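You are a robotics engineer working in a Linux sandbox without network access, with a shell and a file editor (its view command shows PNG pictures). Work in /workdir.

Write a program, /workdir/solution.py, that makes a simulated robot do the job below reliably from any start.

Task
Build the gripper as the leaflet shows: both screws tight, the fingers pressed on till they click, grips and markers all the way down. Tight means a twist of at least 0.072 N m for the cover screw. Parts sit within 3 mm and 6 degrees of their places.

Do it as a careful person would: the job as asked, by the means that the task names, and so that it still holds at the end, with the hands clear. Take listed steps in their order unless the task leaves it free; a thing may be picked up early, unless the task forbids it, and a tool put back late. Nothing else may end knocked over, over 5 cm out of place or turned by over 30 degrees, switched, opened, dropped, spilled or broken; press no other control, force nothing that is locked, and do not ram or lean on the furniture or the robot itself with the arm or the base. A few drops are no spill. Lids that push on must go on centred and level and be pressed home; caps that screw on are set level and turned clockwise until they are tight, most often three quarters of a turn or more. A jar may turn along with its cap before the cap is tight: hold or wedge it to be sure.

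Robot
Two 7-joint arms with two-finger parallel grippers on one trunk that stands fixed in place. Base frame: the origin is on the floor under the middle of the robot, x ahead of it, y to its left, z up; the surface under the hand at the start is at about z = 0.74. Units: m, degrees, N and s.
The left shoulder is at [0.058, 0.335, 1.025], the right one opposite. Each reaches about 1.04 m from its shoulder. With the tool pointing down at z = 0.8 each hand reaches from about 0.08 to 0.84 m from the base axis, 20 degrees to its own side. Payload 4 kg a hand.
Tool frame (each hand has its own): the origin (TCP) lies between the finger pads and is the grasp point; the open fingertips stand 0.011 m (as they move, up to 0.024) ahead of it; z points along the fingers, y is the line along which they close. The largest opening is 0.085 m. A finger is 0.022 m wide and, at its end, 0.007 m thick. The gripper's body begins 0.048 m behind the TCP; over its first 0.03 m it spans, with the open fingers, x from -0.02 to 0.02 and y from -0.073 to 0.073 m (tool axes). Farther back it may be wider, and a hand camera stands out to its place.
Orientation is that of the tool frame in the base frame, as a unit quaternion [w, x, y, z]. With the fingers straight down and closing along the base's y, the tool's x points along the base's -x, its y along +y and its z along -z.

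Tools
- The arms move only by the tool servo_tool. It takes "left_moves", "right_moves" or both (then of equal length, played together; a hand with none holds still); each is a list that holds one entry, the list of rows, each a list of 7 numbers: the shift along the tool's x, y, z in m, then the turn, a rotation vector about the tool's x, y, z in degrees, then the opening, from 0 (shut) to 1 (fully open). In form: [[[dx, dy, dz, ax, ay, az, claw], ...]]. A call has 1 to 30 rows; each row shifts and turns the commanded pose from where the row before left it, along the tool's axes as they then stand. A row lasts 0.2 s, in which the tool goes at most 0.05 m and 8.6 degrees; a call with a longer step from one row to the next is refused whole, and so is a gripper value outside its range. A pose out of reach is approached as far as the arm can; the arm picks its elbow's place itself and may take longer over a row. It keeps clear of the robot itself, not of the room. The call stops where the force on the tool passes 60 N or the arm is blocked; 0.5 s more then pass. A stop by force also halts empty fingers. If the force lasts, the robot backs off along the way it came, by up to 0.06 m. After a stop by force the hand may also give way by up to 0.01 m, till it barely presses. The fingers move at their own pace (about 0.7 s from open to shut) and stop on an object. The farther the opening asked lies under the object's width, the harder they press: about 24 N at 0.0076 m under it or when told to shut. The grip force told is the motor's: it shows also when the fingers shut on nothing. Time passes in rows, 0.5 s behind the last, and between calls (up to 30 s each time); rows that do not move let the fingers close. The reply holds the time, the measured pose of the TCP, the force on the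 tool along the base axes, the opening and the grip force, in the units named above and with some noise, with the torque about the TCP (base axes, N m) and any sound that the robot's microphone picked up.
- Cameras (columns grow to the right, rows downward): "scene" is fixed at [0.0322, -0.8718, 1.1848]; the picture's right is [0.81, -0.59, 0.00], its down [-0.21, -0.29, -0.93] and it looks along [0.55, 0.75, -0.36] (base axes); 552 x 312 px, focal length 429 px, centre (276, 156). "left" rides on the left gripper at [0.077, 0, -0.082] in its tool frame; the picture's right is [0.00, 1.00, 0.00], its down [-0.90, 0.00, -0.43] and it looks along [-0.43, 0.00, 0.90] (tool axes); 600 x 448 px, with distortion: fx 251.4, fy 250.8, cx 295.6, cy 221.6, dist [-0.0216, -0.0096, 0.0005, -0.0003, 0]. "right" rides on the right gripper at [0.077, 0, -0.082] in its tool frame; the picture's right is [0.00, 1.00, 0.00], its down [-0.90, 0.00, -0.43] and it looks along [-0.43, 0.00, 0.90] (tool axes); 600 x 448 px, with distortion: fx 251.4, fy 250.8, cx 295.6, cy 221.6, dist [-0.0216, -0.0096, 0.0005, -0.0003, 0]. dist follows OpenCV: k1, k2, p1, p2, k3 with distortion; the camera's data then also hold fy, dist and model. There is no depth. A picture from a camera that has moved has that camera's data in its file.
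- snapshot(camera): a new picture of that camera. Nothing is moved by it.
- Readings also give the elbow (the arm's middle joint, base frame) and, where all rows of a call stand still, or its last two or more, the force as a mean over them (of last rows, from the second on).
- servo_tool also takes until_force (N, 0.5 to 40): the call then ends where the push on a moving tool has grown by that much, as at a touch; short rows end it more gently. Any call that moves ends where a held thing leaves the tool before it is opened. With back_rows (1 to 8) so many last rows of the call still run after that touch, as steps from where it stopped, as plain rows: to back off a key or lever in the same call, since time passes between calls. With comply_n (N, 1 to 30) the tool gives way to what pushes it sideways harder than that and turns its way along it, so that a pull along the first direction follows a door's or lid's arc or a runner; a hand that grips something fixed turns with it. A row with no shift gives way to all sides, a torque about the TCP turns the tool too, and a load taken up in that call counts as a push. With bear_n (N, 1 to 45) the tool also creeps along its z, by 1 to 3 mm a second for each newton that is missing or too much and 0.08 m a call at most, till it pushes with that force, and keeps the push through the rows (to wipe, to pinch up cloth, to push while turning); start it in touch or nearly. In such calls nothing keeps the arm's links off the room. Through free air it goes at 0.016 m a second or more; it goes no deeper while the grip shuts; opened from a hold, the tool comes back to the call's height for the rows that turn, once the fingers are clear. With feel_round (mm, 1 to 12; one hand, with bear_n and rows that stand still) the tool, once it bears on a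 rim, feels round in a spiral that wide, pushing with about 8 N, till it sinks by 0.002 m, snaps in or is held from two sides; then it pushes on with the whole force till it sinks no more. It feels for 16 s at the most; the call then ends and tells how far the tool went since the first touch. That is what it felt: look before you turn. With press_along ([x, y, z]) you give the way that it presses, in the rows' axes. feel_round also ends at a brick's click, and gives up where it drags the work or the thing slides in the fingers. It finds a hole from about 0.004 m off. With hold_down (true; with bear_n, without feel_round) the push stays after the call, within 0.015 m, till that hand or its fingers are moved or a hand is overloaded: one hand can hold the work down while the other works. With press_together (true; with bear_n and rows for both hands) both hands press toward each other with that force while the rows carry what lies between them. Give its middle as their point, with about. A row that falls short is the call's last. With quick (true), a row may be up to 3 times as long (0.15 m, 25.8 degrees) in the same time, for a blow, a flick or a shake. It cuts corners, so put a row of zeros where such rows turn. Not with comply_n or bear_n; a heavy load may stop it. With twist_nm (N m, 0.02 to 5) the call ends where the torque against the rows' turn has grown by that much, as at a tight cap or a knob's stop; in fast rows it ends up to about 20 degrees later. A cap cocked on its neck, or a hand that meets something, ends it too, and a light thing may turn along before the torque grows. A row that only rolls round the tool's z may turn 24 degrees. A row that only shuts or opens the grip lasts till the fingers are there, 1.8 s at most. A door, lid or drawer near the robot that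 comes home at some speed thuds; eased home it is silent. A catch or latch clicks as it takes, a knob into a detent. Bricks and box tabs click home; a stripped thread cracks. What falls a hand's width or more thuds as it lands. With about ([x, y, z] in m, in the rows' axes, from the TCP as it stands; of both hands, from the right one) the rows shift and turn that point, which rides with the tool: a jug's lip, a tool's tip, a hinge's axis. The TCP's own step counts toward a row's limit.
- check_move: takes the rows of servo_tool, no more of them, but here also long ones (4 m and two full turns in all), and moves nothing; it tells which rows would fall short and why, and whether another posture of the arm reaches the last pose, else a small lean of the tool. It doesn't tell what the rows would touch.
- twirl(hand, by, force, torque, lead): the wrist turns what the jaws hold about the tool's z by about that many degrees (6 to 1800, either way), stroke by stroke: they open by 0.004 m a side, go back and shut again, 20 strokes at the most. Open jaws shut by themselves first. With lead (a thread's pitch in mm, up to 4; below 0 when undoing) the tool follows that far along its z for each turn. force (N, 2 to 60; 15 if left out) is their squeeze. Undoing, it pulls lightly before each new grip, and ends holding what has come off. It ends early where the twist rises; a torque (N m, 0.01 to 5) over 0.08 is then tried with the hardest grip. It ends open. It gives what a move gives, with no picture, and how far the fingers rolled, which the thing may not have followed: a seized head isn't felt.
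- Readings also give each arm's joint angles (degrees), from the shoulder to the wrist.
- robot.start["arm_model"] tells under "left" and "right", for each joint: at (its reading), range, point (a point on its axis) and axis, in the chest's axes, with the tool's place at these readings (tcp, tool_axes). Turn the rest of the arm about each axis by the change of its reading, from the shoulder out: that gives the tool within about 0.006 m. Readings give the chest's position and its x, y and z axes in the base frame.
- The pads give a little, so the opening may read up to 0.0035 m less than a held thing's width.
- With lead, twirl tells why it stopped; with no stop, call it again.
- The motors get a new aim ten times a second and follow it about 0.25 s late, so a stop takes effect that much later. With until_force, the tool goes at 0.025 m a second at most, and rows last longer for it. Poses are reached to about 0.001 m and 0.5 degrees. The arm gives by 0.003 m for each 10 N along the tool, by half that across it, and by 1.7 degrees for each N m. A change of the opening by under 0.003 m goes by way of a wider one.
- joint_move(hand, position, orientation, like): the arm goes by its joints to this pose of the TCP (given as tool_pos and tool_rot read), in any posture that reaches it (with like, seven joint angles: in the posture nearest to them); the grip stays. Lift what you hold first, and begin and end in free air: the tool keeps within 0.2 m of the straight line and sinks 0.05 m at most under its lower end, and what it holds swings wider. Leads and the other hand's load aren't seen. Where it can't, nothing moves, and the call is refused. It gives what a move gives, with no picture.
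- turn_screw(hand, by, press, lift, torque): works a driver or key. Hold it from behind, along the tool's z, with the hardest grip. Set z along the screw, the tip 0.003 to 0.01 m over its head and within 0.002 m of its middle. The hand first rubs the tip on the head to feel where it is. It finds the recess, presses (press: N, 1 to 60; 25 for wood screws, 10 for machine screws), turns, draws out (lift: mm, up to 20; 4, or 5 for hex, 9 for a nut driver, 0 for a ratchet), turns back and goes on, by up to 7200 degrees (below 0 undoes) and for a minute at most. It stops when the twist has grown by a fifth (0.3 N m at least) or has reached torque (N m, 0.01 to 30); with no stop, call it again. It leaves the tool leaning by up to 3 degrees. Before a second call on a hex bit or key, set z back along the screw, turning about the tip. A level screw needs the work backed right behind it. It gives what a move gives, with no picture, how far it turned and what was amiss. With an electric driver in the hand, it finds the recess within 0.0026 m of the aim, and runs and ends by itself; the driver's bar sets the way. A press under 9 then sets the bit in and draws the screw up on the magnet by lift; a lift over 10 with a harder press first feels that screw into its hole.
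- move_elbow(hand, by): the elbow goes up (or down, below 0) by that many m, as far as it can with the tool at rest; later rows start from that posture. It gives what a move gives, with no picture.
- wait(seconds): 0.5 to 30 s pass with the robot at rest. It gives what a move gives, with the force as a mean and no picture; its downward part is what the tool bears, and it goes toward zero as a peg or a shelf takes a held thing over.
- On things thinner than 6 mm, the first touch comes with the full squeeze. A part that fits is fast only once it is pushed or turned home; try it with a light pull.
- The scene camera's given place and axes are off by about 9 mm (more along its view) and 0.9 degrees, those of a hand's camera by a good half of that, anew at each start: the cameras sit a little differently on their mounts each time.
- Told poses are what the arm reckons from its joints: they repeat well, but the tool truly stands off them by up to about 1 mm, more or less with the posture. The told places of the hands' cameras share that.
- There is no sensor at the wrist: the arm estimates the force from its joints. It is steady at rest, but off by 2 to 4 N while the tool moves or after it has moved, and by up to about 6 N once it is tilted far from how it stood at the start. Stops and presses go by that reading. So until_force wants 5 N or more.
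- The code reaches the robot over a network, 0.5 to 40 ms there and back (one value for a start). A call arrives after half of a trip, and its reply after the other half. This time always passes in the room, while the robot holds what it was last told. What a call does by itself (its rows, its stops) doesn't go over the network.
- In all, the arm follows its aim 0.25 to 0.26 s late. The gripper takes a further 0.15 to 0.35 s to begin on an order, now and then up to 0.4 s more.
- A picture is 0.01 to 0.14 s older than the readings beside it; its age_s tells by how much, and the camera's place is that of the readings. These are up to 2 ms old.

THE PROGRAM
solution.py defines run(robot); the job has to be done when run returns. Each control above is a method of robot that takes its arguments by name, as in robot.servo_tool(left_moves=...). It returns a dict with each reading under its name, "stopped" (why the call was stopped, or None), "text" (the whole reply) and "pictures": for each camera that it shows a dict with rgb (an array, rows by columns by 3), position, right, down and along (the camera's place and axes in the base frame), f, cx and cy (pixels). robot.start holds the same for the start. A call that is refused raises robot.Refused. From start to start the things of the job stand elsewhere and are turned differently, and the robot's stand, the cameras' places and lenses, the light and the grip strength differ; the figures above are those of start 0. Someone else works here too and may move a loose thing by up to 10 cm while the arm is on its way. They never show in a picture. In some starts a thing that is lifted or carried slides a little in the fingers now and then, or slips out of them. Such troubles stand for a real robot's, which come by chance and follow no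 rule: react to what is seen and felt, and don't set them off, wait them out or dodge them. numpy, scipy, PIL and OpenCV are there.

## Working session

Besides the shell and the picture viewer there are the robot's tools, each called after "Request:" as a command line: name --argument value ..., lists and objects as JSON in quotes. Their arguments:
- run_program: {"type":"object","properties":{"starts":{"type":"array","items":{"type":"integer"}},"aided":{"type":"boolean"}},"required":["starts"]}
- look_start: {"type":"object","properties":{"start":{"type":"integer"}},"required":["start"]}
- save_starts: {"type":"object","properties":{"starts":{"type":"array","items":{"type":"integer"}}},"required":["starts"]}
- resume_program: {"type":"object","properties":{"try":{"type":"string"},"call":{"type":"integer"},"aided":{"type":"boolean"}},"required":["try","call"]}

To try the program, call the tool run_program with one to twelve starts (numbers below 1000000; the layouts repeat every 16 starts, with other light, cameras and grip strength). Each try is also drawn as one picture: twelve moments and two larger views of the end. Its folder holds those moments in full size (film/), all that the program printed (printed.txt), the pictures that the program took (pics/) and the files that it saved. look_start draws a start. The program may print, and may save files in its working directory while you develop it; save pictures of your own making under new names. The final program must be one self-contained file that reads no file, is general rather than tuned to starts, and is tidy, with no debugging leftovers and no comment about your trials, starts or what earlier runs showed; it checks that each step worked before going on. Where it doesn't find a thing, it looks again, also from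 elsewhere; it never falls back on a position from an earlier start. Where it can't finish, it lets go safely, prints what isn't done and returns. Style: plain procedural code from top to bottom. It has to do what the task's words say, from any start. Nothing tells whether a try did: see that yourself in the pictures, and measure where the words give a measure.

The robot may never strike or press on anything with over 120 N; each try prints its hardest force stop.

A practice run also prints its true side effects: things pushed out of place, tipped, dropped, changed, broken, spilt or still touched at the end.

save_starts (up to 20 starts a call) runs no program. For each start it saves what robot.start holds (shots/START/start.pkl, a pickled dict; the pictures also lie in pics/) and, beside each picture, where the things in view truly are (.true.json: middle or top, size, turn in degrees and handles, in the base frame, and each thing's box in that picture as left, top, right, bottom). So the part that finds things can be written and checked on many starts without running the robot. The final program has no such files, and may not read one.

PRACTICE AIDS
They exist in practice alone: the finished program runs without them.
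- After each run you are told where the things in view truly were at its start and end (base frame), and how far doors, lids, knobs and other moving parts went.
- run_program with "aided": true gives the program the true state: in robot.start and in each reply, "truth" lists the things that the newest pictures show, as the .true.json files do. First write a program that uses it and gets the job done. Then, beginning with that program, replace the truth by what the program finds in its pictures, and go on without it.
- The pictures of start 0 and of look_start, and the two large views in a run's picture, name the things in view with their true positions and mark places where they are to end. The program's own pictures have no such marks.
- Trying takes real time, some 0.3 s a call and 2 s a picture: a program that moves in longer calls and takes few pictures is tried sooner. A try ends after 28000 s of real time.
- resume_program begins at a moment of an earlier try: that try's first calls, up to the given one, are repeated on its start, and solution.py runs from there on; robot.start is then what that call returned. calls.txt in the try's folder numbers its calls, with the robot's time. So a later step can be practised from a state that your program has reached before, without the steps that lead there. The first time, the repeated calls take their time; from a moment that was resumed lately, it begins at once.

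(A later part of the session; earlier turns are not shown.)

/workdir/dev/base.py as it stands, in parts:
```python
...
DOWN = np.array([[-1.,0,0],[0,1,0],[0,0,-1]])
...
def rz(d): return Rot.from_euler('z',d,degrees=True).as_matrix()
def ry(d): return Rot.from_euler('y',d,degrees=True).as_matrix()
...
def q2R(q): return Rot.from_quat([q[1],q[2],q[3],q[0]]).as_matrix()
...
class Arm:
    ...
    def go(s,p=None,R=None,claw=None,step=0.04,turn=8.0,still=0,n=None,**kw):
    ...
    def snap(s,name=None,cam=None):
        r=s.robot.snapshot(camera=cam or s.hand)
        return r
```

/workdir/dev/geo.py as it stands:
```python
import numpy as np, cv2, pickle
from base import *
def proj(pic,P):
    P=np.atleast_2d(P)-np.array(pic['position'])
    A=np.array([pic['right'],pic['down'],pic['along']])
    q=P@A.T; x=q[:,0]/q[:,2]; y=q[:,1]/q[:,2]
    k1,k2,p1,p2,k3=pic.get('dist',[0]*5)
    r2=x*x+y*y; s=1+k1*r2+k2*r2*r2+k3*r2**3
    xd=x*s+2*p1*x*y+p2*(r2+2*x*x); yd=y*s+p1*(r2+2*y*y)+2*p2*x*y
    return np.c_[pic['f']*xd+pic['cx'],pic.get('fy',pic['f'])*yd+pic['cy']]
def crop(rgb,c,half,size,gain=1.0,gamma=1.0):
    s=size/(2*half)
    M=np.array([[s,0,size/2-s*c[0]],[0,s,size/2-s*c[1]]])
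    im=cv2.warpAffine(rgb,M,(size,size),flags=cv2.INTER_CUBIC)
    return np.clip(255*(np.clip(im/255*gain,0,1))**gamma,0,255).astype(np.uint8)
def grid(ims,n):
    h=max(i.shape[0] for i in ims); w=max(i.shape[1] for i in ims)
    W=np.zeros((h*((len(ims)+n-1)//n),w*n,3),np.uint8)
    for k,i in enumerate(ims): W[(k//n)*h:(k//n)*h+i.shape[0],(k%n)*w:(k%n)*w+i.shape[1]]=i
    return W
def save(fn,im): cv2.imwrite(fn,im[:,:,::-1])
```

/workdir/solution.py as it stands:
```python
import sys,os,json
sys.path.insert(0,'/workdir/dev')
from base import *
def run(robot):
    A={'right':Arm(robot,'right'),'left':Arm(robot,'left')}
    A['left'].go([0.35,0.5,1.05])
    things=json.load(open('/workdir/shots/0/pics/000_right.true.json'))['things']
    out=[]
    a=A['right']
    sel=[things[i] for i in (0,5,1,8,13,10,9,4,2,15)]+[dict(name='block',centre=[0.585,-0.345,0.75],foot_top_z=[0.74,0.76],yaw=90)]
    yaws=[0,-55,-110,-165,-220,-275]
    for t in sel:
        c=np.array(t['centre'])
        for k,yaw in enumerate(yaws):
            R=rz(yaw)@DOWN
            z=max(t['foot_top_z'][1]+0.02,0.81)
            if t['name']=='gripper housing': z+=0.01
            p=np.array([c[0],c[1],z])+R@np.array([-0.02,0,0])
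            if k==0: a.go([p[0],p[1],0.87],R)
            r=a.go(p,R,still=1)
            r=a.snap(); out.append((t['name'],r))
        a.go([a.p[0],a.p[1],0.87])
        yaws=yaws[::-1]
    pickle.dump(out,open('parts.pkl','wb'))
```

View /workdir/v/e.png

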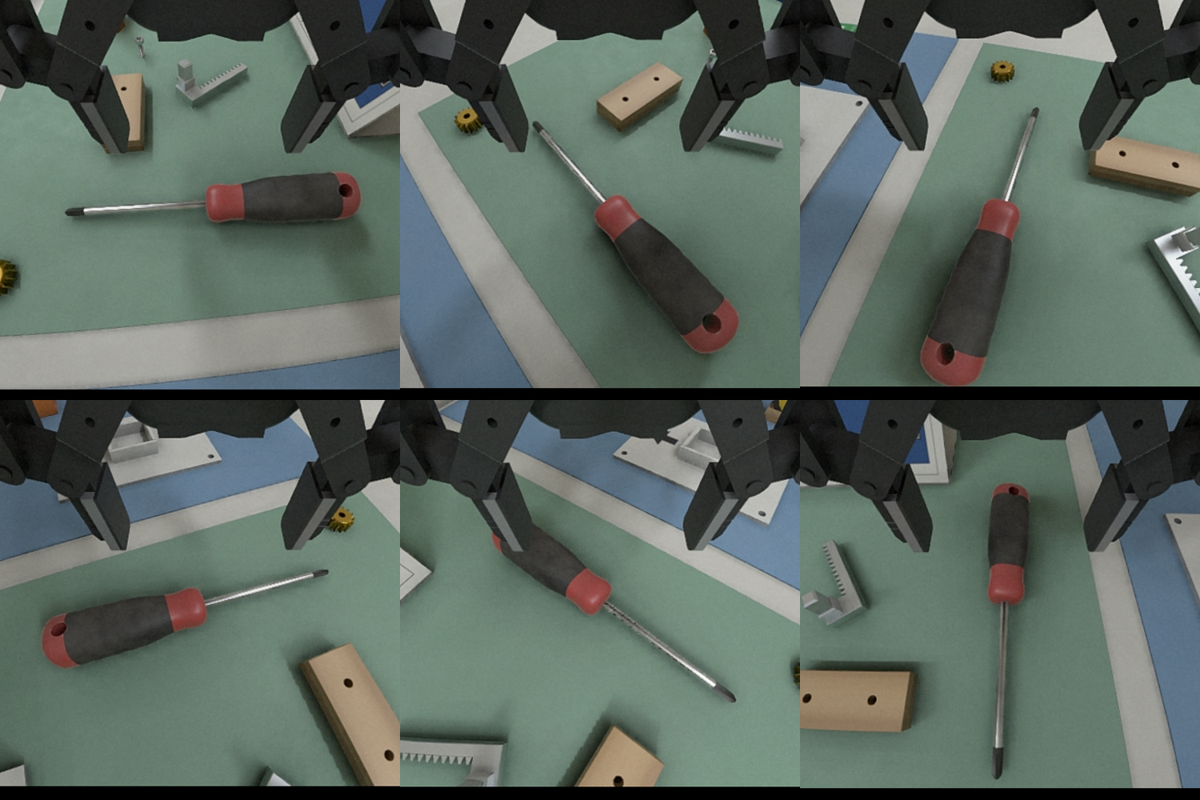

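```bash
cd /workdir
cat > dev/vis.py <<'EOF'
import numpy as np, cv2
from scipy.spatial.transform import Rotation as Rot
MM=0.001
def pose(R=None,p=(0,0,0)):
    T=np.eye(4); T[:3,:3]=np.eye(3) if R is None else R; T[:3,3]=p; return T
def inv(T): return pose(T[:3,:3].T,-T[:3,:3].T@T[:3,3])
def app(T,P): return np.asarray(P)@T[:3,:3].T+T[:3,3]
def twist(d): return pose(Rot.from_rotvec(d[3:6]).as_matrix(),d[:3])
def rect(x0,x1,y0,y1): return np.array([[x0,y0],[x1,y0],[x1,y1],[x0,y1]],float)
def disc(r,x=0,y=0,n=24):
    a=np.arange(n)*2*np.pi/n
    return np.c_[x+r*np.cos(a),y+r*np.sin(a)]
def prism(lo,z0,z1,hi=None):
    hi=lo if hi is None else hi
    return np.r_[np.c_[lo,np.full(len(lo),z0)],np.c_[hi,np.full(len(hi),z1)]]*MM
def box(x0,x1,y0,y1,z0,z1): return prism(rect(x0,x1,y0,y1),z0,z1)
def capped(x0,x1,y0,y1,z0,z1,c):
    return [box(x0,x1,y0,y1,z0,z1-c),prism(rect(x0,x1,y0,y1),z1-c,z1,rect(x0+c,x1-c,y0+c,y1-c))]
def ring(poly,z): return np.c_[poly,np.full(len(poly),z)]*MM
def planes_of(V):
    n=len(V)//2; c=V.mean(0); F=[]
    for i in range(n):
        j=(i+1)%n; F.append([i,j,n+j,n+i])
    F+= [list(range(n)),list(range(n,2*n))]
    out=[]
    for f in F:
        Q=V[f]-V[f].mean(0); m=np.cross(Q,np.roll(Q,-1,0)).sum(0); m/=np.linalg.norm(m)
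        if m@(V[f].mean(0)-c)<0: m=-m
        out.append([*m,m@V[f].mean(0)])
    return np.array(out)
def depth_in(planes,P):
    return np.min([ (P@pl[:,:3].T-pl[:,3]).max(1) for pl in planes],0)
def model(solids,decals=(),step=1.0,like=None):
    planes=[planes_of(V) for V in solids]
    E=[]
    for V,pl in zip(solids,planes):
        n=len(V)//2
        for i in range(n):
            j=(i+1)%n
            E+=[(V[i],V[j],pl[i,:3],pl[n,:3]),(V[n+i],V[n+j],pl[i,:3],pl[n+1,:3]),(V[i],V[n+i],pl[i,:3],pl[i-1,:3])]
    ns=len(E)
    for D in decals:
        m=np.cross(D-D.mean(0),np.roll(D,-1,0)-D.mean(0)).sum(0); m/=np.linalg.norm(m)
        E+=[(D[i],D[(i+1)%len(D)],m,m) for i in range(len(D))]
    A,B,N1,N2=[np.array(v) for v in zip(*E)]
    L=np.linalg.norm(B-A,axis=1)
    cnt=np.maximum(1,np.round(L/(step*MM))).astype(int) if like is None else like['cnt']
    e=np.repeat(np.arange(len(E)),cnt); s=np.concatenate([(np.arange(c)+.5)/c for c in cnt])
    P=A[e]+(B-A)[e]*s[:,None]; T=((B-A)/L[:,None])[e]; N1=N1[e]; N2=N2[e]
    if like is not None:
        k=like['keep']; return dict(like,P=P[k],T=T[k],planes=planes,solids=solids)
    U=np.cross(T,N1); a=(np.arange(48)+.5)*2*np.pi/48
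    dirs=N1[:,None]*np.cos(a)[:,None]+U[:,None]*np.sin(a)[:,None]
    occ=(depth_in(planes,(P[:,None]+0.1*MM*dirs).reshape(-1,3))<1e-9).reshape(len(P),48)
    frac=occ.mean(1); decal=e>=ns
    smooth=(np.sum(N1*N2,1)>0.9)&~decal
    keep=decal|(smooth&(frac<0.55))|((np.abs(frac-.5)>0.05)&(frac<0.95))
    out=(dirs*~occ[:,:,None]).sum(1); out/=np.linalg.norm(out,axis=1)[:,None]+1e-9
    key=np.round(np.c_[P,np.abs(T)*MM]/(0.05*MM)).astype(int); first=np.zeros(len(P),bool)
    idx=np.flatnonzero(keep); first[idx[np.unique(key[idx],axis=0,return_index=True)[1]]]=True; keep&=first
    return dict(P=P[keep],T=T[keep],N1=N1[keep],N2=N2[keep],out=out[keep],smooth=smooth[keep],decal=decal[keep],convex=(frac<.5)[keep],planes=planes,solids=solids,cnt=cnt,keep=keep)
def blocked(planes,P,eye):
    D=eye-P; hit=np.zeros(len(P),bool)
    for pl in planes:
        num=pl[:,3]-P@pl[:,:3].T; den=D@pl[:,:3].T
        t=num/np.where(np.abs(den)<1e-12,1e-12,den)
        hit|=np.maximum(np.where(den<0,t,-1).max(1),0)<np.minimum(np.where(den>=0,t,1).min(1),1)
    return hit
def visible(m,eye):
    D=eye-m['P']; f1=np.sum(D*m['N1'],1)>0; f2=np.sum(D*m['N2'],1)>0
    ok=np.where(m['smooth'],f1!=f2,True)
    i=np.flatnonzero(ok)
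    return i[~blocked(m['planes'],m['P'][i]+0.03*MM*m['out'][i],eye)]
def pixels(pic,q):
    x=q[...,0]/q[...,2]; y=q[...,1]/q[...,2]
    k1,k2,p1,p2,k3=pic.get('dist',[0]*5)
    r2=np.minimum(x*x+y*y,3); s=1+k1*r2+k2*r2*r2+k3*r2**3
    return np.stack([pic['f']*(x*s+2*p1*x*y+p2*(r2+2*x*x))+pic['cx'],pic.get('fy',pic['f'])*(y*s+p1*(r2+2*y*y)+2*p2*x*y)+pic['cy']],-1)
def cam_pose(pic):
    A=np.array([pic['right'],pic['down'],pic['along']]).T
    u,_,vt=np.linalg.svd(A); return pose(u@vt,pic['position'])
def sample(img,uv):
    return cv2.remap(img,uv[...,0].astype(np.float32),uv[...,1].astype(np.float32),cv2.INTER_CUBIC,borderMode=cv2.BORDER_REPLICATE)
def find_edges(pic,uv,nrm,reach):
    if 'img' not in pic: pic['img']=cv2.GaussianBlur(pic['rgb'].astype(np.float32),(0,0),0.5)
    s=np.arange(-reach-1.5,reach+1.51,0.25); tan=np.c_[-nrm[:,1],nrm[:,0]]
    prof=sum(sample(pic['img'],uv[:,None]+nrm[:,None]*s[:,None]+tan[:,None]*k) for k in (-1,0,1))/3
    g=np.linalg.norm(prof[:,4:]-prof[:,:-4],axis=2); s=s[2:-2]
    peak=(g[:,1:-1]>=g[:,:-2])&(g[:,1:-1]>=g[:,2:])
    sc=np.where(peak,g[:,1:-1]*np.exp(-.5*(s[1:-1]/(0.6*reach))**2),0)
    k=sc.argmax(1)+1; r=np.arange(len(uv))
    k2=np.clip(k,2,g.shape[1]-3)
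    a,b,c=g[r,k2-2],g[r,k2],g[r,k2+2]
    off=s[k2]+np.clip(0.25*(a-c)/np.minimum(a-2*b+c,-1e-6),-.25,.25)
    return off,np.where(sc.max(1)>0,b,0)
EOF
cat > dev/shapes0.py <<'EOF'
from vis import *
def housing(d):
    S=[box(-d['L'],d['L'],-d['W'],d['W'],0,d['floor'])]
    for s in (1,-1):
        x=lambda a,b: sorted((s*a,s*b))
        S+=[box(*x(d['gap'],d['L']),-d['W'],d['W'],d['floor'],d['pz']),box(*x(d['px'],d['L']),-d['W'],d['W'],d['pz'],d['H']),
            box(*x(d['gap2'],d['px']),d['py'],d['W'],d['pz'],d['H']),box(*x(d['gap2'],d['px']),-d['W'],-d['py'],d['pz'],d['H']),
            box(-d['rl'],d['rl'],*x(d['ry'],d['ry2']),d['floor'],d['rz'])]
    return S,[ring(disc(d['hr'],s*d['hx']),d['H']) for s in (1,-1)]
def cover(d):
    S=[]
    for s in (1,-1):
        x=lambda a,b: sorted((s*a,s*b))
        S+=[box(-d['L'],d['L'],*x(d['sy'],d['W']),0,d['H']),box(*x(d['s1'],d['L']),-d['sy'],d['sy'],0,d['H'])]
    S+=[box(-d['s0'],d['s0'],-d['sy'],d['sy'],0,d['H'])]
    return S,[ring(disc(d['hr'],s*d['hx']),d['H']) for s in (1,-1)]
def servo(d):
    return [box(-d['L'],d['L'],-d['W'],d['W'],0,d['H']),prism(disc(d['cr']),d['H'],d['cz']),prism(disc(d['r']),d['cz'],d['top']-d['c']),prism(disc(d['r']),d['top']-d['c'],d['top'],disc(d['r']-d['c']))],[]
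def grip(d):
    return capped(-d['L'],d['L'],-d['W'],d['W'],0,d['H'],d['c']),[]
def marker(d):
    a,b=d['a'],d['b']
    return [box(-d['L'],d['L'],-d['L'],d['L'],0,d['H'])],[ring(rect(-a,a,-a,a),d['H']),ring(rect(-b,d['x1'],-b,b),d['H']),ring(rect(d['x2'],b,-b,b),d['H'])]
def screw(d):
    return [prism(disc(d['r']),0,d['z']),prism(disc(d['R']),d['z'],d['H']-d['c']),prism(disc(d['R']),d['H']-d['c'],d['H'],disc(d['R']-d['c']))],[]
def pinion(d):
    S=[prism(disc(d['r'],n=28),0,d['H'])]
    for k in range(14):
        a=k*2*np.pi/14; R=np.array([[np.cos(a),np.sin(a)],[-np.sin(a),np.cos(a)]])
        t=np.array([[d['r']-.5,-d['w0']],[d['R'],-d['w1']],[d['R'],d['w1']],[d['r']-.5,d['w0']]])
        S.append(prism(t@R,0,d['tz']))
    return S,[ring(disc(d['hr']),d['H'])]
def rack(d):
    S=[box(d['x0'],d['x1'],d['y0'],d['y1'],0,d['H']),box(d['x0'],d['bx'],d['y1'],d['by'],0,d['H'])]
    S+=capped(-d['nx'],d['nx'],-d['ny'],d['ny'],d['H'],d['nz'],d['nc'])+capped(-d['qx'],d['qx'],-d['qy'],d['qy'],d['nz'],d['top'],d['c'])
    for k in range(12):
        x=d['t0']+k*d['pitch']
        S.append(prism(np.array([[x-d['w0'],d['y1']],[x+d['w0'],d['y1']],[x+d['w1'],d['ty']],[x-d['w1'],d['ty']]]),0,d['H']))
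    return S,[]
def finger(d):
    S=[box(d['x0'],d['x1'],-d['W'],d['W'],0,d['z1']),prism(rect(d['x0'],d['x1'],-d['W'],d['W']),d['z1'],d['z2'],rect(d['x2'],d['x1'],-d['W'],d['W']))]
    S+=capped(d['t0'],d['t1'],-d['tw'],d['tw'],d['z2'],d['H'],d['c'])+[box(d['l0'],d['x0'],-d['lw'],d['lw'],d['lz0'],d['lz1'])]
    S+=capped(d['px']-d['pw'],d['px']+d['pw'],-d['pw'],d['pw'],d['lz1'],d['pz'],d['pc'])
    return S,[]
def block(d):
    return [box(-d['L'],d['L'],-d['W'],d['W'],0,d['H'])],[ring(disc(d['hr'],s*d['hx']),d['H']) for s in (1,-1)]
D=dict(
housing=dict(L=71,W=29,H=53,floor=8,gap=20.5,gap2=21.5,pz=43,px=44,py=19,rl=11,ry=11.5,ry2=13.5,rz=16,hr=2.4,hx=60),
cover=dict(L=71,W=29,H=8,s0=16,s1=48,sy=6.5,hr=2.4,hx=60),
servo=dict(L=20,W=11,H=34,cr=4.5,cz=35,r=2.9,top=44,c=.7),
grip=dict(L=8,W=10,H=24,c=1.5),
marker=dict(L=9,H=18,a=7,b=5,x1=-2.5,x2=-1),
screw=dict(r=2,z=16,R=4.3,H=20,c=.7),
pinion=dict(r=8.6,R=12,H=10,tz=8.5,w0=1.4,w1=.4,hr=3.1),
rack=dict(x0=-7.5,x1=64.5,y0=-18.5,y1=-12.5,H=8,bx=7.5,by=7.5,nx=6,ny=6,nz=18,nc=1,qx=4,qy=4,top=34,c=1,t0=10,pitch=4.712,w0=1.7,w1=.5,ty=-9),
finger=dict(x0=-8.5,x1=8.5,W=8.5,z1=16,z2=36,x2=-2.5,t0=-1,t1=7,tw=6,H=54,c=1,l0=-29.5,lw=7,lz0=10,lz1=14,px=-21,pw=3.5,pz=22,pc=.7),
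block=dict(L=40,W=15,H=14,hr=2.3,hx=20))
EOF
cat > dev/meas.py <<'EOF'
import sys; sys.path.insert(0,'/workdir/dev')
from geo import *
from vis import *
import shapes0, json
def tool_pose(r,h): return pose(q2R(r[h+'_tool_rot']),r[h+'_tool_pos'])
def finger_mask(pic):
    m=np.ones(pic['rgb'].shape[:2],np.uint8); m[318:]=0
    for P in ([(205,255),(165,255),(60,340),(60,448),(215,448),(215,300)],[(395,255),(435,255),(540,340),(540,448),(365,448),(365,300)]):
        cv2.fillPoly(m,[np.array(P)],0)
    return m
def overlay(pic,C,m,T,half,size,gamma=.7,c=None):
    M=inv(C)@T; i=visible(m,inv(M)[:3,3]); uv=pixels(pic,app(M,m['P'][i]))
    if c is None: c=(uv.min(0)+uv.max(0))/2
    im=crop(pic['rgb'],c,half,size,gamma=gamma); s=size/(2*half)
    for u in (uv-c)*s+size/2: cv2.circle(im,(int(round(u[0]*16)),int(round(u[1]*16))),14,(255,0,0) if gamma!=.71 else (0,255,255),-1,cv2.LINE_AA,4)
    return im[::-1,::-1]
def solve(objs,X,free_cam=True,iters=(6,4,3,2,1.5,1.2,1,1),viewsig=0.0002,verbose=True):
    """objs: dict(name,fn,d,free,T,pics,sig); X: camera correction"""
    for reach in iters:
        cols={}; n=8
        for oi,o in enumerate(objs):
            cols[oi]=n; n+=6+len(o['free'])+6*len(o['pics'])
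        H=np.zeros((n,n)); b=np.zeros(n); stats=[]
        for oi,o in enumerate(objs):
            m=model(*o['fn'](o['d']),step=o.get('step',1.0)); o['m']=m
            dP=[(model(*o['fn'](dict(o['d'],**{k:o['d'][k]+.01})),like=m)['P']-m['P'])/.01 for k in o['free']]
            o.setdefault('dv',[np.zeros(6) for _ in o['pics']]); allr=[]
            c0=cols[oi]
            for vi,pic in enumerate(o['pics']):
                C=cam_pose(pic)@X['X']@twist(o['dv'][vi]); M=inv(C)@o['T']
                i=visible(m,inv(M)[:3,3]); q=app(M,m['P'][i]); uv=pixels(pic,q)+X['c']
                ok=(uv[:,0]>5)&(uv[:,0]<594)&(uv[:,1]>5)&(uv[:,1]<442); i,q,uv=i[ok],q[ok],uv[ok]
                ok=(pic['mask'] if 'mask' in pic else finger_mask(pic))[uv[:,1].astype(int),uv[:,0].astype(int)]>0; i,q,uv=i[ok],q[ok],uv[ok]
                if len(i)<3: continue
                t=pixels(pic,q+1e-4*m['T'][i]@M[:3,:3].T)+X['c']-uv; t/=np.linalg.norm(t,axis=1)[:,None]; nr=np.c_[-t[:,1],t[:,0]]
                off,g=find_edges(pic,uv,nr,reach)
                G=np.stack([np.sum((pixels(pic,q+1e-6*e)+X['c']-uv)*nr,1)/1e-6 for e in np.eye(3)],1)
                Jc=-np.c_[G,np.cross(q,G)]; Go=G@M[:3,:3]
                J=np.zeros((len(i),n)); J[:,:6]=Jc; J[:,6:8]=nr; J[:,c0:c0+6]=np.c_[Go,np.cross(m['P'][i],Go)]
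                for k,dp in enumerate(dP): J[:,c0+6+k]=np.sum(Go*dp[i],1)
                v0=c0+6+len(dP)+6*vi; J[:,v0:v0+6]=Jc
                w=np.clip((g-3)/15,0,1)/(1+(off/(0.3*reach))**2)/0.3**2
                H+=J.T@(J*w[:,None]); b+=J.T@(w*off); allr.append(off[g>10])
                sg=np.r_[[viewsig]*3,[viewsig*3]*3]; H[v0:v0+6,v0:v0+6]+=np.diag(1/sg**2); b[v0:v0+6]-=o['dv'][vi]/sg**2
            for vi in range(len(o['pics'])):
                v0=c0+6+len(dP)+6*vi; H[v0:v0+6,v0:v0+6]+=np.eye(6)
            # priors: on the table, level
            T=o['T']; sg=o.get('sig',(0.0001,0.001))
            Jz=np.zeros(n); Jz[c0:c0+3]=T[2,:3]; H+=np.outer(Jz,Jz)/sg[0]**2; b+=Jz*(o['z']-T[2,3])/sg[0]**2
            for k,val in ((3,-T[2,1]),(4,T[2,0])): H[c0+k,c0+k]+=1/sg[1]**2; b[c0+k]+=val/sg[1]**2
            H[c0:c0+6,c0:c0+6]+=np.eye(6)*100
            for k in range(len(dP)): H[c0+6+k,c0+6+k]+=1/0.5**2
            stats.append(np.median(np.abs(np.concatenate(allr))))
        H[:6,:6]+=np.eye(6)*(100 if free_cam else 1e16); H[6:8,6:8]+=np.eye(2)*(1 if X.get('freec') and free_cam else 1e12)
        x=np.linalg.solve(H,b); cov=np.sqrt(np.diag(np.linalg.inv(H)))
        X['X']=X['X']@twist(x[:6]); X['c']=X['c']+x[6:8]
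        for oi,o in enumerate(objs):
            c0=cols[oi]; o['T']=o['T']@twist(x[c0:c0+6])
            for k,key in enumerate(o['free']): o['d'][key]+=x[c0+6+k]
            o['sd']=dict(zip(o['free'],cov[c0+6:]))
            for vi in range(len(o['pics'])):
                v0=c0+6+len(o['free'])+6*vi; o['dv'][vi]=o['dv'][vi]+x[v0:v0+6]
    if verbose:
        print('cam',np.round(X['X'][:3,3]*1000,2),np.round(Rot.from_matrix(X['X'][:3,:3]).as_rotvec(degrees=True),2),X['c'].round(2),'res',np.round(stats,2))
        for o in objs: print(o['name'],(o['T'][:3,3]*1000).round(1),Rot.from_matrix(o['T'][:3,:3]).as_euler('xyz',degrees=True).round(1),{k:round(float(o['d'][k]),2) for k in o['free']})
def show(o,X,half,size,views=None,gamma=.7):
    m=model(*o['fn'](o['d']),step=o.get('step',1.0))
    return [overlay(dict(p,cx=p['cx']+X['c'][0],cy=p['cy']+X['c'][1]),cam_pose(p)@X['X']@twist(o.get('dv',np.zeros((99,6)))[k]),m,o['T'],half,size,gamma) for k,p in enumerate(o['pics']) if views is None or k in views]
def load4():
    o=pickle.load(open('/workdir/runs/004_start0/parts.pkl','rb'))
    things=json.load(open('/workdir/shots/0/pics/000_right.true.json'))['things']
    sel=[things[i] for i in (0,5,1,8,13,10,9,4,2,15)]+[dict(name='block',centre=[0.585,-0.345,0.75],foot_top_z=[0.74,0.76],yaw=90)]
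    names='housing cover servo grip finger screw marker rack pinion driver block'.split()
    objs={}
    for i,(t,nm) in enumerate(zip(sel,names)):
        if nm=='driver': continue
        objs[nm]=dict(name=nm,fn=getattr(shapes0,nm),d=dict(shapes0.D[nm]),free=[],z=t['foot_top_z'][0],T=pose(rz(t['yaw']),[*t['centre'][:2],t['foot_top_z'][0]]),pics=[o[i*6+k][1]['pictures']['right'] for k in range(6)],reps=[o[i*6+k][1] for k in range(6)])
    return objs
EOF
cat > dev/m1.py <<'EOF'
from meas import *
O=load4(); X=dict(X=np.eye(4),c=np.zeros(2))
for r in O['housing']['reps'][:3]:
    print((inv(tool_pose(r,'right'))@cam_pose(r['pictures']['right'])).round(4)[:3], r['right_tool_rot'], r['right_tool_pos'],r['right_joint angles'])
solve([O['housing'],O['cover']],X,iters=(14,12,10,8,6,4,3))
for k in ('housing','cover'): O[k]['free']=[q for q in O[k]['d'] if q not in ()]
solve([O['housing'],O['cover']],X)
X['freec']=1
solve([O['housing'],O['cover']],X,iters=(1.5,1,1,1))
print(np.array(O['housing']['dv']).round(5)*1000)
save('v/a.png',grid(show(O['housing'],X,150,750,(0,1),.5)+show(O['cover'],X,130,750,(1,2)),2))
pickle.dump((X,O),open('dev/m1.pkl','wb'))
EOF
time python3 dev/m1.py
```

```text
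Traceback (most recent call last):
  File "/workdir/dev/m1.py", line 4, in <module>
    print((inv(tool_pose(r,'right'))@cam_pose(r['pictures']['right'])).round(4)[:3], r['right_tool_rot'], r['right_tool_pos'],r['right_joint angles'])
               ~~~~~~~~~^^^^^^^^^^^
  File "/workdir/dev/meas.py", line 5, in tool_pose
    def tool_pose(r,h): return pose(q2R(r[h+'_tool_rot']),r[h+'_tool_pos'])
                                        ~^^^^^^^^^^^^^^^
KeyError: 'right_tool_rot'

real	0m0.975s
user	0m0.662s
sys	0m0.246s
```

View /workdir/v/a.png

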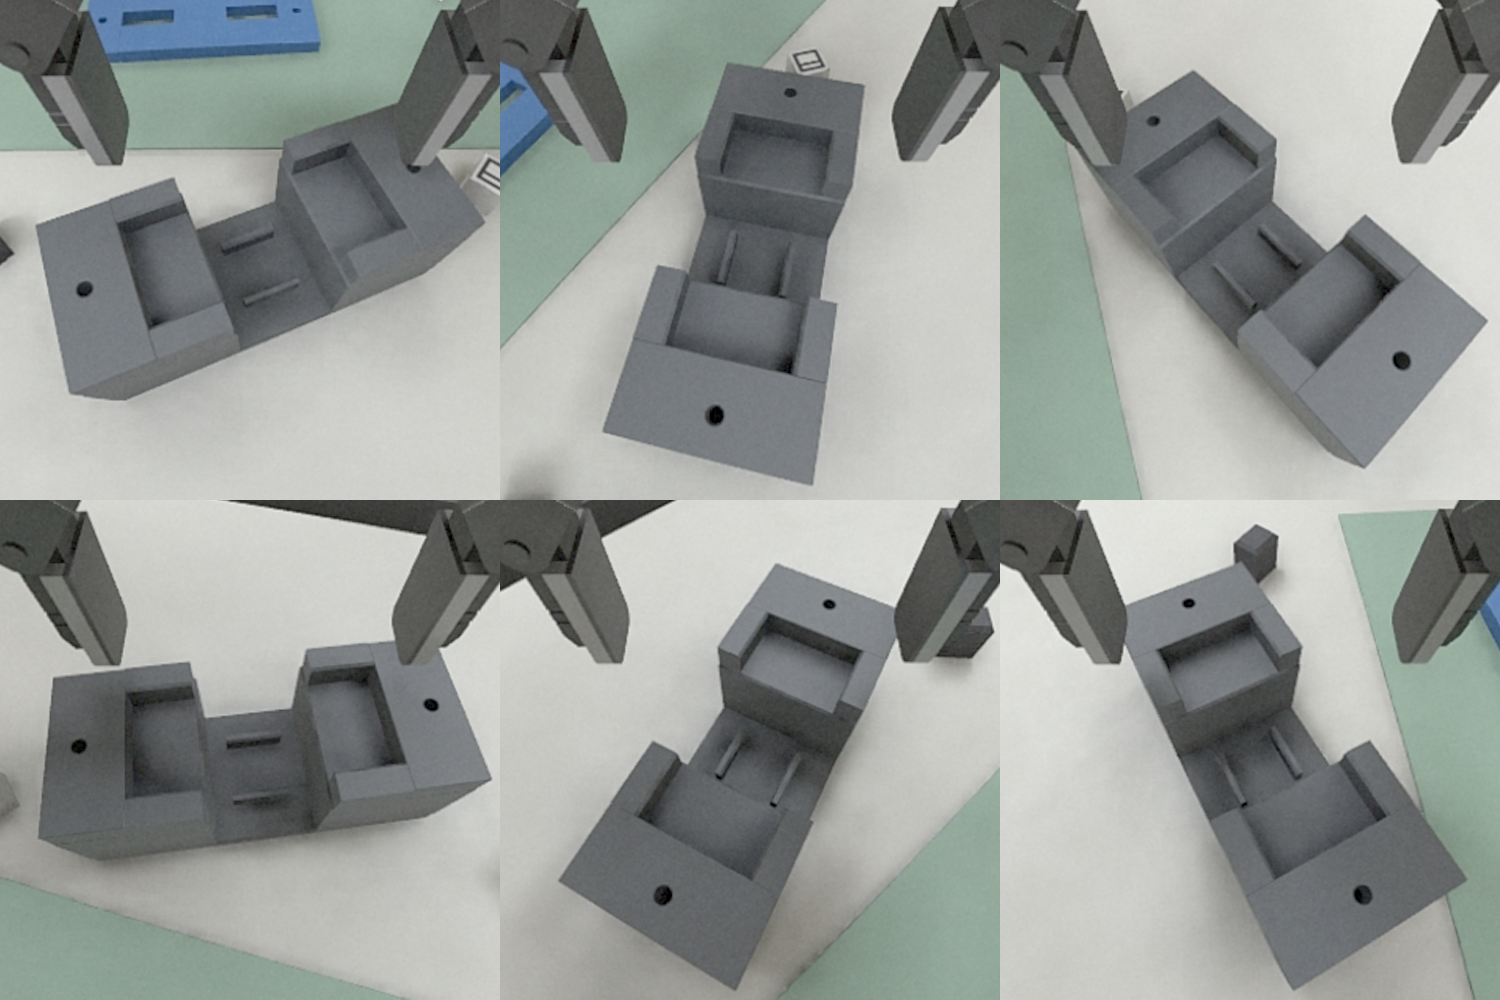

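```bash
cd /workdir; python3 - <<'EOF'
import re
s=open('dev/m1.py').read()
s=s.replace("""for r in O['housing']['reps'][:3]:
    print((inv(tool_pose(r,'right'))@cam_pose(r['pictures']['right'])).round(4)[:3], r['right_tool_rot'], r['right_tool_pos'],r['right_joint angles'])
""","""r=O['housing']['reps'][0]; print({k:v for k,v in r.items() if k not in('pictures','truth')},{k:v for k,v in r['pictures']['right'].items() if k!='rgb'})
""")
open('dev/m1.py','w').write(s)
EOF
time python3 dev/m1.py
```

```text
{'stopped': None, 'text': 'taken', 'taken': ''} {'position': array([ 0.3214, -0.0223,  0.9012]), 'right': array([-1.1e-03,  1.0e+00, -9.0e-04]), 'down': array([0.9028, 0.0014, 0.4301]), 'along': array([ 4.301e-01, -3.000e-04, -9.028e-01]), 'f': 251.4, 'cx': 295.6, 'cy': 221.6, 'fy': 250.8, 'dist': array([-0.0216, -0.0096,  0.0005, -0.0003,  0.    ]), 'model': 'radial', 'age_s': 0.04}
cam [66.02 23.05  3.21] [  1.09 -26.5   56.86] [-0. -0.] res [1.09 0.29]
housing [378.8 -21.5 739.2] [ 0.   0.8 49. ] {}
cover [546.5  12.3 738.8] [ 1.000e-01  0.000e+00 -1.486e+02] {}
cam [59.47 24.99 49.09] [ -0.24 -33.27  71.98] [-0. -0.] res [0.43 0.29]
housing [379.3 -20.9 738.4] [ 0.   0.6 32.9] {'L': 54.22, 'W': 22.9, 'H': 40.3, 'floor': 3.16, 'gap': 15.91, 'gap2': 16.09, 'pz': 33.26, 'px': 34.52, 'py': 14.78, 'rl': 9.41, 'ry': 10.14, 'ry2': 10.14, 'rz': 11.25, 'hr': 2.54, 'hx': 48.04}
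cover [546.7  11.3 739.6] [-0.000e+00 -1.000e-01 -1.654e+02] {'L': 55.39, 'W': 22.49, 'H': -0.01, 's0': 13.27, 's1': 37.84, 'sy': 5.09, 'hr': 2.42, 'hx': 53.8}
cam [55.05 28.2  64.01] [ -0.9  -36.43  78.97] [3.32 1.08] res [0.36 0.22]
housing [379.5 -20.9 738.4] [-0.1  0.4 25.1] {'L': 48.83, 'W': 20.7, 'H': 37.39, 'floor': 3.79, 'gap': 14.31, 'gap2': 14.36, 'pz': 30.81, 'px': 31.2, 'py': 13.26, 'rl': 8.63, 'ry': 10.14, 'ry2': 10.14, 'rz': 11.04, 'hr': 2.36, 'hx': 43.22}
cover [546.7  10.9 739.6] [-0.000e+00 -1.000e-01 -1.733e+02] {'L': 49.45, 'W': 20.23, 'H': -0.06, 's0': 11.99, 's1': 33.7, 'sy': 4.55, 'hr': 0.2, 'hx': 49.51}
[[-1.06 -1.8  -0.46  2.23 -1.21  0.13]
 [-0.24 -0.62  0.5   1.88 -0.28  0.31]
 [-1.08 -1.33  0.34  1.43 -0.98  0.33]
 [ 0.83 -0.83 -1.52  1.25  0.59 -0.26]
 [ 1.74 -0.4   0.4  -0.51  2.06 -1.01]
 [-2.12  1.5   0.63 -1.52 -1.96  0.81]]
real	0m11.580s
user	0m21.043s
sys	0m0.781s
```

```bash
cd /workdir; cat > solution.py <<'EOF'
import sys,os,json
sys.path.insert(0,'/workdir/dev')
from base import *
def run(robot):
    A={'right':Arm(robot,'right'),'left':Arm(robot,'left')}
    things=json.load(open('/workdir/shots/0/pics/000_right.true.json'))['things']
    out=[]
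    def shot(a,name):
        r=a.snap(); out.append((name,a.hand,r['pictures'][a.hand],{k:v for k,v in a.last.items() if k not in('pictures','truth')}))
    a=A['right']; l=A['left']
    # the gripper seen by itself and from the side
    a.go([0.45,-0.06,0.95],still=2)
    l.go([0.45,0.13,0.95+0.0],rz(-90)@ry(-64.5)@DOWN,still=2)
    for c in (1,.8,.6,.45,.3,.15,0):
        a.go(claw=c,still=5); shot(a,'self'); shot(l,'side')
    a.go(None,rz(-90)@DOWN,claw=1,still=5); shot(a,'self'); shot(l,'side')
    for c in (.6,.3,0):
        a.go(claw=c,still=5); shot(a,'self'); shot(l,'side')
    l.go([0.45,0.3,1.0]); l.go([0.35,0.5,1.05],DOWN)
    a.go(None,DOWN,claw=1)
    sel=[things[i] for i in (0,1,8,13,10,9,4,2)]
    yaws=[10,-60,-130,-250]
    for t in sel:
        c=np.array(t['centre'])
        for k,yaw in enumerate(yaws):
            R=rz(yaw)@ry(-28 if yaw>-100 else -20)@DOWN
            z=max(t['foot_top_z'][1]+0.025,0.815)
            p=np.array([c[0],c[1],z]); p[:2]-=(R[:2,2]/np.linalg.norm(R[:2,2]))*0.035
            if k==0: a.go([p[0],p[1],0.88],R)
            r=a.go(p,R,still=2)
            shot(a,t['name'])
        a.go([a.p[0],a.p[1],0.88])
        yaws=yaws[::-1]
    pickle.dump(out,open('parts.pkl','wb'))
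EOF
```

```text
(no output)
```

Request:
run_program --starts '[0]' --aided true

```text
start 0: the program ran to its end; ended at 124 s after 118 calls; force stops 0; side effects: none; picture: runs/005_start0/film.png
truly, at the start (base frame, m): gripper housing middle [0.379, -0.022, 0.764], turned 112.0 degrees; servo middle [0.588, 0.139, 0.762], turned -103.0 degrees; pinion middle [0.499, -0.485, 0.745], turned -69.0 degrees; jaw rack middle [0.777, 0.074, 0.757], turned -170.0 degrees; jaw rack middle [0.662, -0.314, 0.757], turned 35.0 degrees; slotted cover middle [0.545, 0.012, 0.744], turned -86.0 degrees; finger grip middle [0.391, 0.106, 0.75], turned -43.0 degrees; finger marker middle [0.421, -0.133, 0.747], turned -39.0 degrees; finger grip middle [0.626, -0.11, 0.752], turned 95.0 degrees; finger marker middle [0.683, -0.191, 0.749], turned -16.0 degrees; cover screw middle [0.592, -0.263, 0.75], turned -119.0 degrees; cover screw middle [0.572, -0.146, 0.75], turned 37.0 degrees; gripper finger middle [0.725, 0.247, 0.765], turned -105.0 degrees; gripper finger middle [0.563, -0.194, 0.767], turned -118.0 degrees; leaflet middle [0.867, -0.183, 0.873], turned -90.0 degrees; cross screwdriver middle [0.641, -0.448, 0.755], turned 177.0 degrees
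truly, at the end (base frame, m): gripper housing middle [0.379, -0.022, 0.764], turned 112.0 degrees; servo middle [0.588, 0.139, 0.762], turned -103.0 degrees; pinion middle [0.499, -0.485, 0.745], turned -69.0 degrees; jaw rack middle [0.777, 0.074, 0.757], turned -170.0 degrees; jaw rack middle [0.662, -0.314, 0.757], turned 35.0 degrees; slotted cover middle [0.545, 0.012, 0.744], turned -86.0 degrees; finger grip middle [0.391, 0.106, 0.75], turned -43.0 degrees; finger marker middle [0.421, -0.133, 0.747], turned -39.0 degrees; finger grip middle [0.626, -0.11, 0.752], turned 95.0 degrees; finger marker middle [0.683, -0.191, 0.749], turned -16.0 degrees; cover screw middle [0.592, -0.263, 0.75], turned -119.0 degrees; cover screw middle [0.572, -0.146, 0.75], turned 37.0 degrees; gripper finger middle [0.725, 0.247, 0.765], turned -105.0 degrees; gripper finger middle [0.563, -0.194, 0.767], turned -118.0 degrees; leaflet middle [0.867, -0.183, 0.873], turned -90.0 degrees
```

```bash
cd /workdir; ls runs; cat runs/005*/printed.txt
```

```text
002_start0
003_start0
004_start0
005_start0
```

```bash
cd /workdir; cat > dev/v2.py <<'EOF'
from meas import *
o=pickle.load(open('runs/005_start0/parts.pkl','rb'))
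for n,h,p,r in o[:22]:
    if n=='self': print(r['right_gripper_width'],r['right_tool_pos'],r['right_tool_rot'],(inv(tool_pose(r,h))@cam_pose(p))[:3,3].round(4),(inv(tool_pose(r,h))@cam_pose(p))[:3,2].round(4))
print(o[0][3]['text'])
save('v/a.png',grid([o[i][2]['rgb'][::-1,::-1] for i in (0,4,8,12,1,15,17,19,21)],3))
EOF
python3 dev/v2.py
```

```text
0.0853 [0.4499, -0.0605, 0.9501] [0.0, 0.0, 1.0, 0.0] [ 0.0767  0.     -0.0808] [-4.302e-01 -1.000e-04  9.027e-01]
0.068 [0.4499, -0.0605, 0.9501] [0.0, 0.0, 1.0, 0.0] [ 0.0767  0.     -0.0808] [-4.302e-01 -1.000e-04  9.027e-01]
0.0512 [0.4499, -0.0605, 0.9501] [0.0, 0.0, 1.0, 0.0] [ 0.0767  0.     -0.0808] [-4.302e-01 -1.000e-04  9.027e-01]
0.038 [0.4499, -0.0605, 0.9501] [0.0, 0.0, 1.0, 0.0] [ 0.0767  0.     -0.0808] [-4.302e-01 -1.000e-04  9.027e-01]
0.0252 [0.4499, -0.0605, 0.9501] [0.0, 0.0, 1.0, 0.0] [ 0.0767  0.     -0.0808] [-4.302e-01 -2.000e-04  9.027e-01]
0.0132 [0.4499, -0.0605, 0.9501] [0.0, 0.0, 1.0, 0.0] [ 0.0767  0.     -0.0808] [-4.302e-01 -2.000e-04  9.027e-01]
0.0 [0.4499, -0.0605, 0.9501] [0.0, 0.0, 1.0, 0.0] [ 0.0767  0.     -0.0808] [-4.302e-01 -1.000e-04  9.027e-01]
0.0853 [0.4502, -0.0601, 0.9497] [0.0, 0.707, 0.707, 0.0] [ 0.0769  0.0002 -0.0807] [-0.4301  0.0014  0.9028]
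0.0512 [0.4502, -0.06, 0.9497] [0.0, 0.707, 0.707, 0.0] [ 0.0768  0.0002 -0.0807] [-0.4301  0.0015  0.9028]
0.0252 [0.4502, -0.06, 0.9498] [0.0, 0.707, 0.707, 0.0] [ 0.0768  0.0002 -0.0807] [-0.4301  0.0015  0.9028]
0.0 [0.4502, -0.06, 0.9497] [0.0, 0.707, 0.707, 0.0] [ 0.0768  0.0002 -0.0807] [-0.4301  0.0015  0.9028]
t: 7.6
left_tool_pos: [0.4534, 0.1476, 0.9574]
left_tool_rot: [0.342, 0.539, 0.69, -0.341]
left_contact_force: [-1.6, -0.2, 0.0]
left_mean force: [-1.67, -0.45, -0.11]
left_ft_torque: [0.23, -0.38, 0.26]
left_gripper_width: 0.0853
left_grasp_force: 0.1
left_joint angles: [-13.7, 120.9, -172.7, 119.3, 88.3, 116.1, 175.5]
left_elbow: [0.4069, 0.4329, 0.8102]
right_tool_pos: [0.4499, -0.0605, 0.9501]
right_tool_rot: [0.0, 0.0, 1.0, 0.0]
right_contact_force: [1.2, 0.1, -1.4]
right_mean force: [1.53, 0.01, -1.54]
right_ft_torque: [0.01, 0.14, 0.03]
right_gripper_width: 0.0853
right_grasp_force: 0.0
right_joint angles: [9.3, 33.2, -40.6, 88.1, 22.8, 67.2, 125.7]
right_elbow: [0.2849, -0.2998, 1.379]
right joints allow a turn about the tool's z of: [360.0, -80.0]
chest position: [0.0001, 0.0, 1.0246]
chest axes: [[1.0, 0.0, 0.0], [0.0, 1.0, 0.0], [0.0, 0.0, 1.0]]
```

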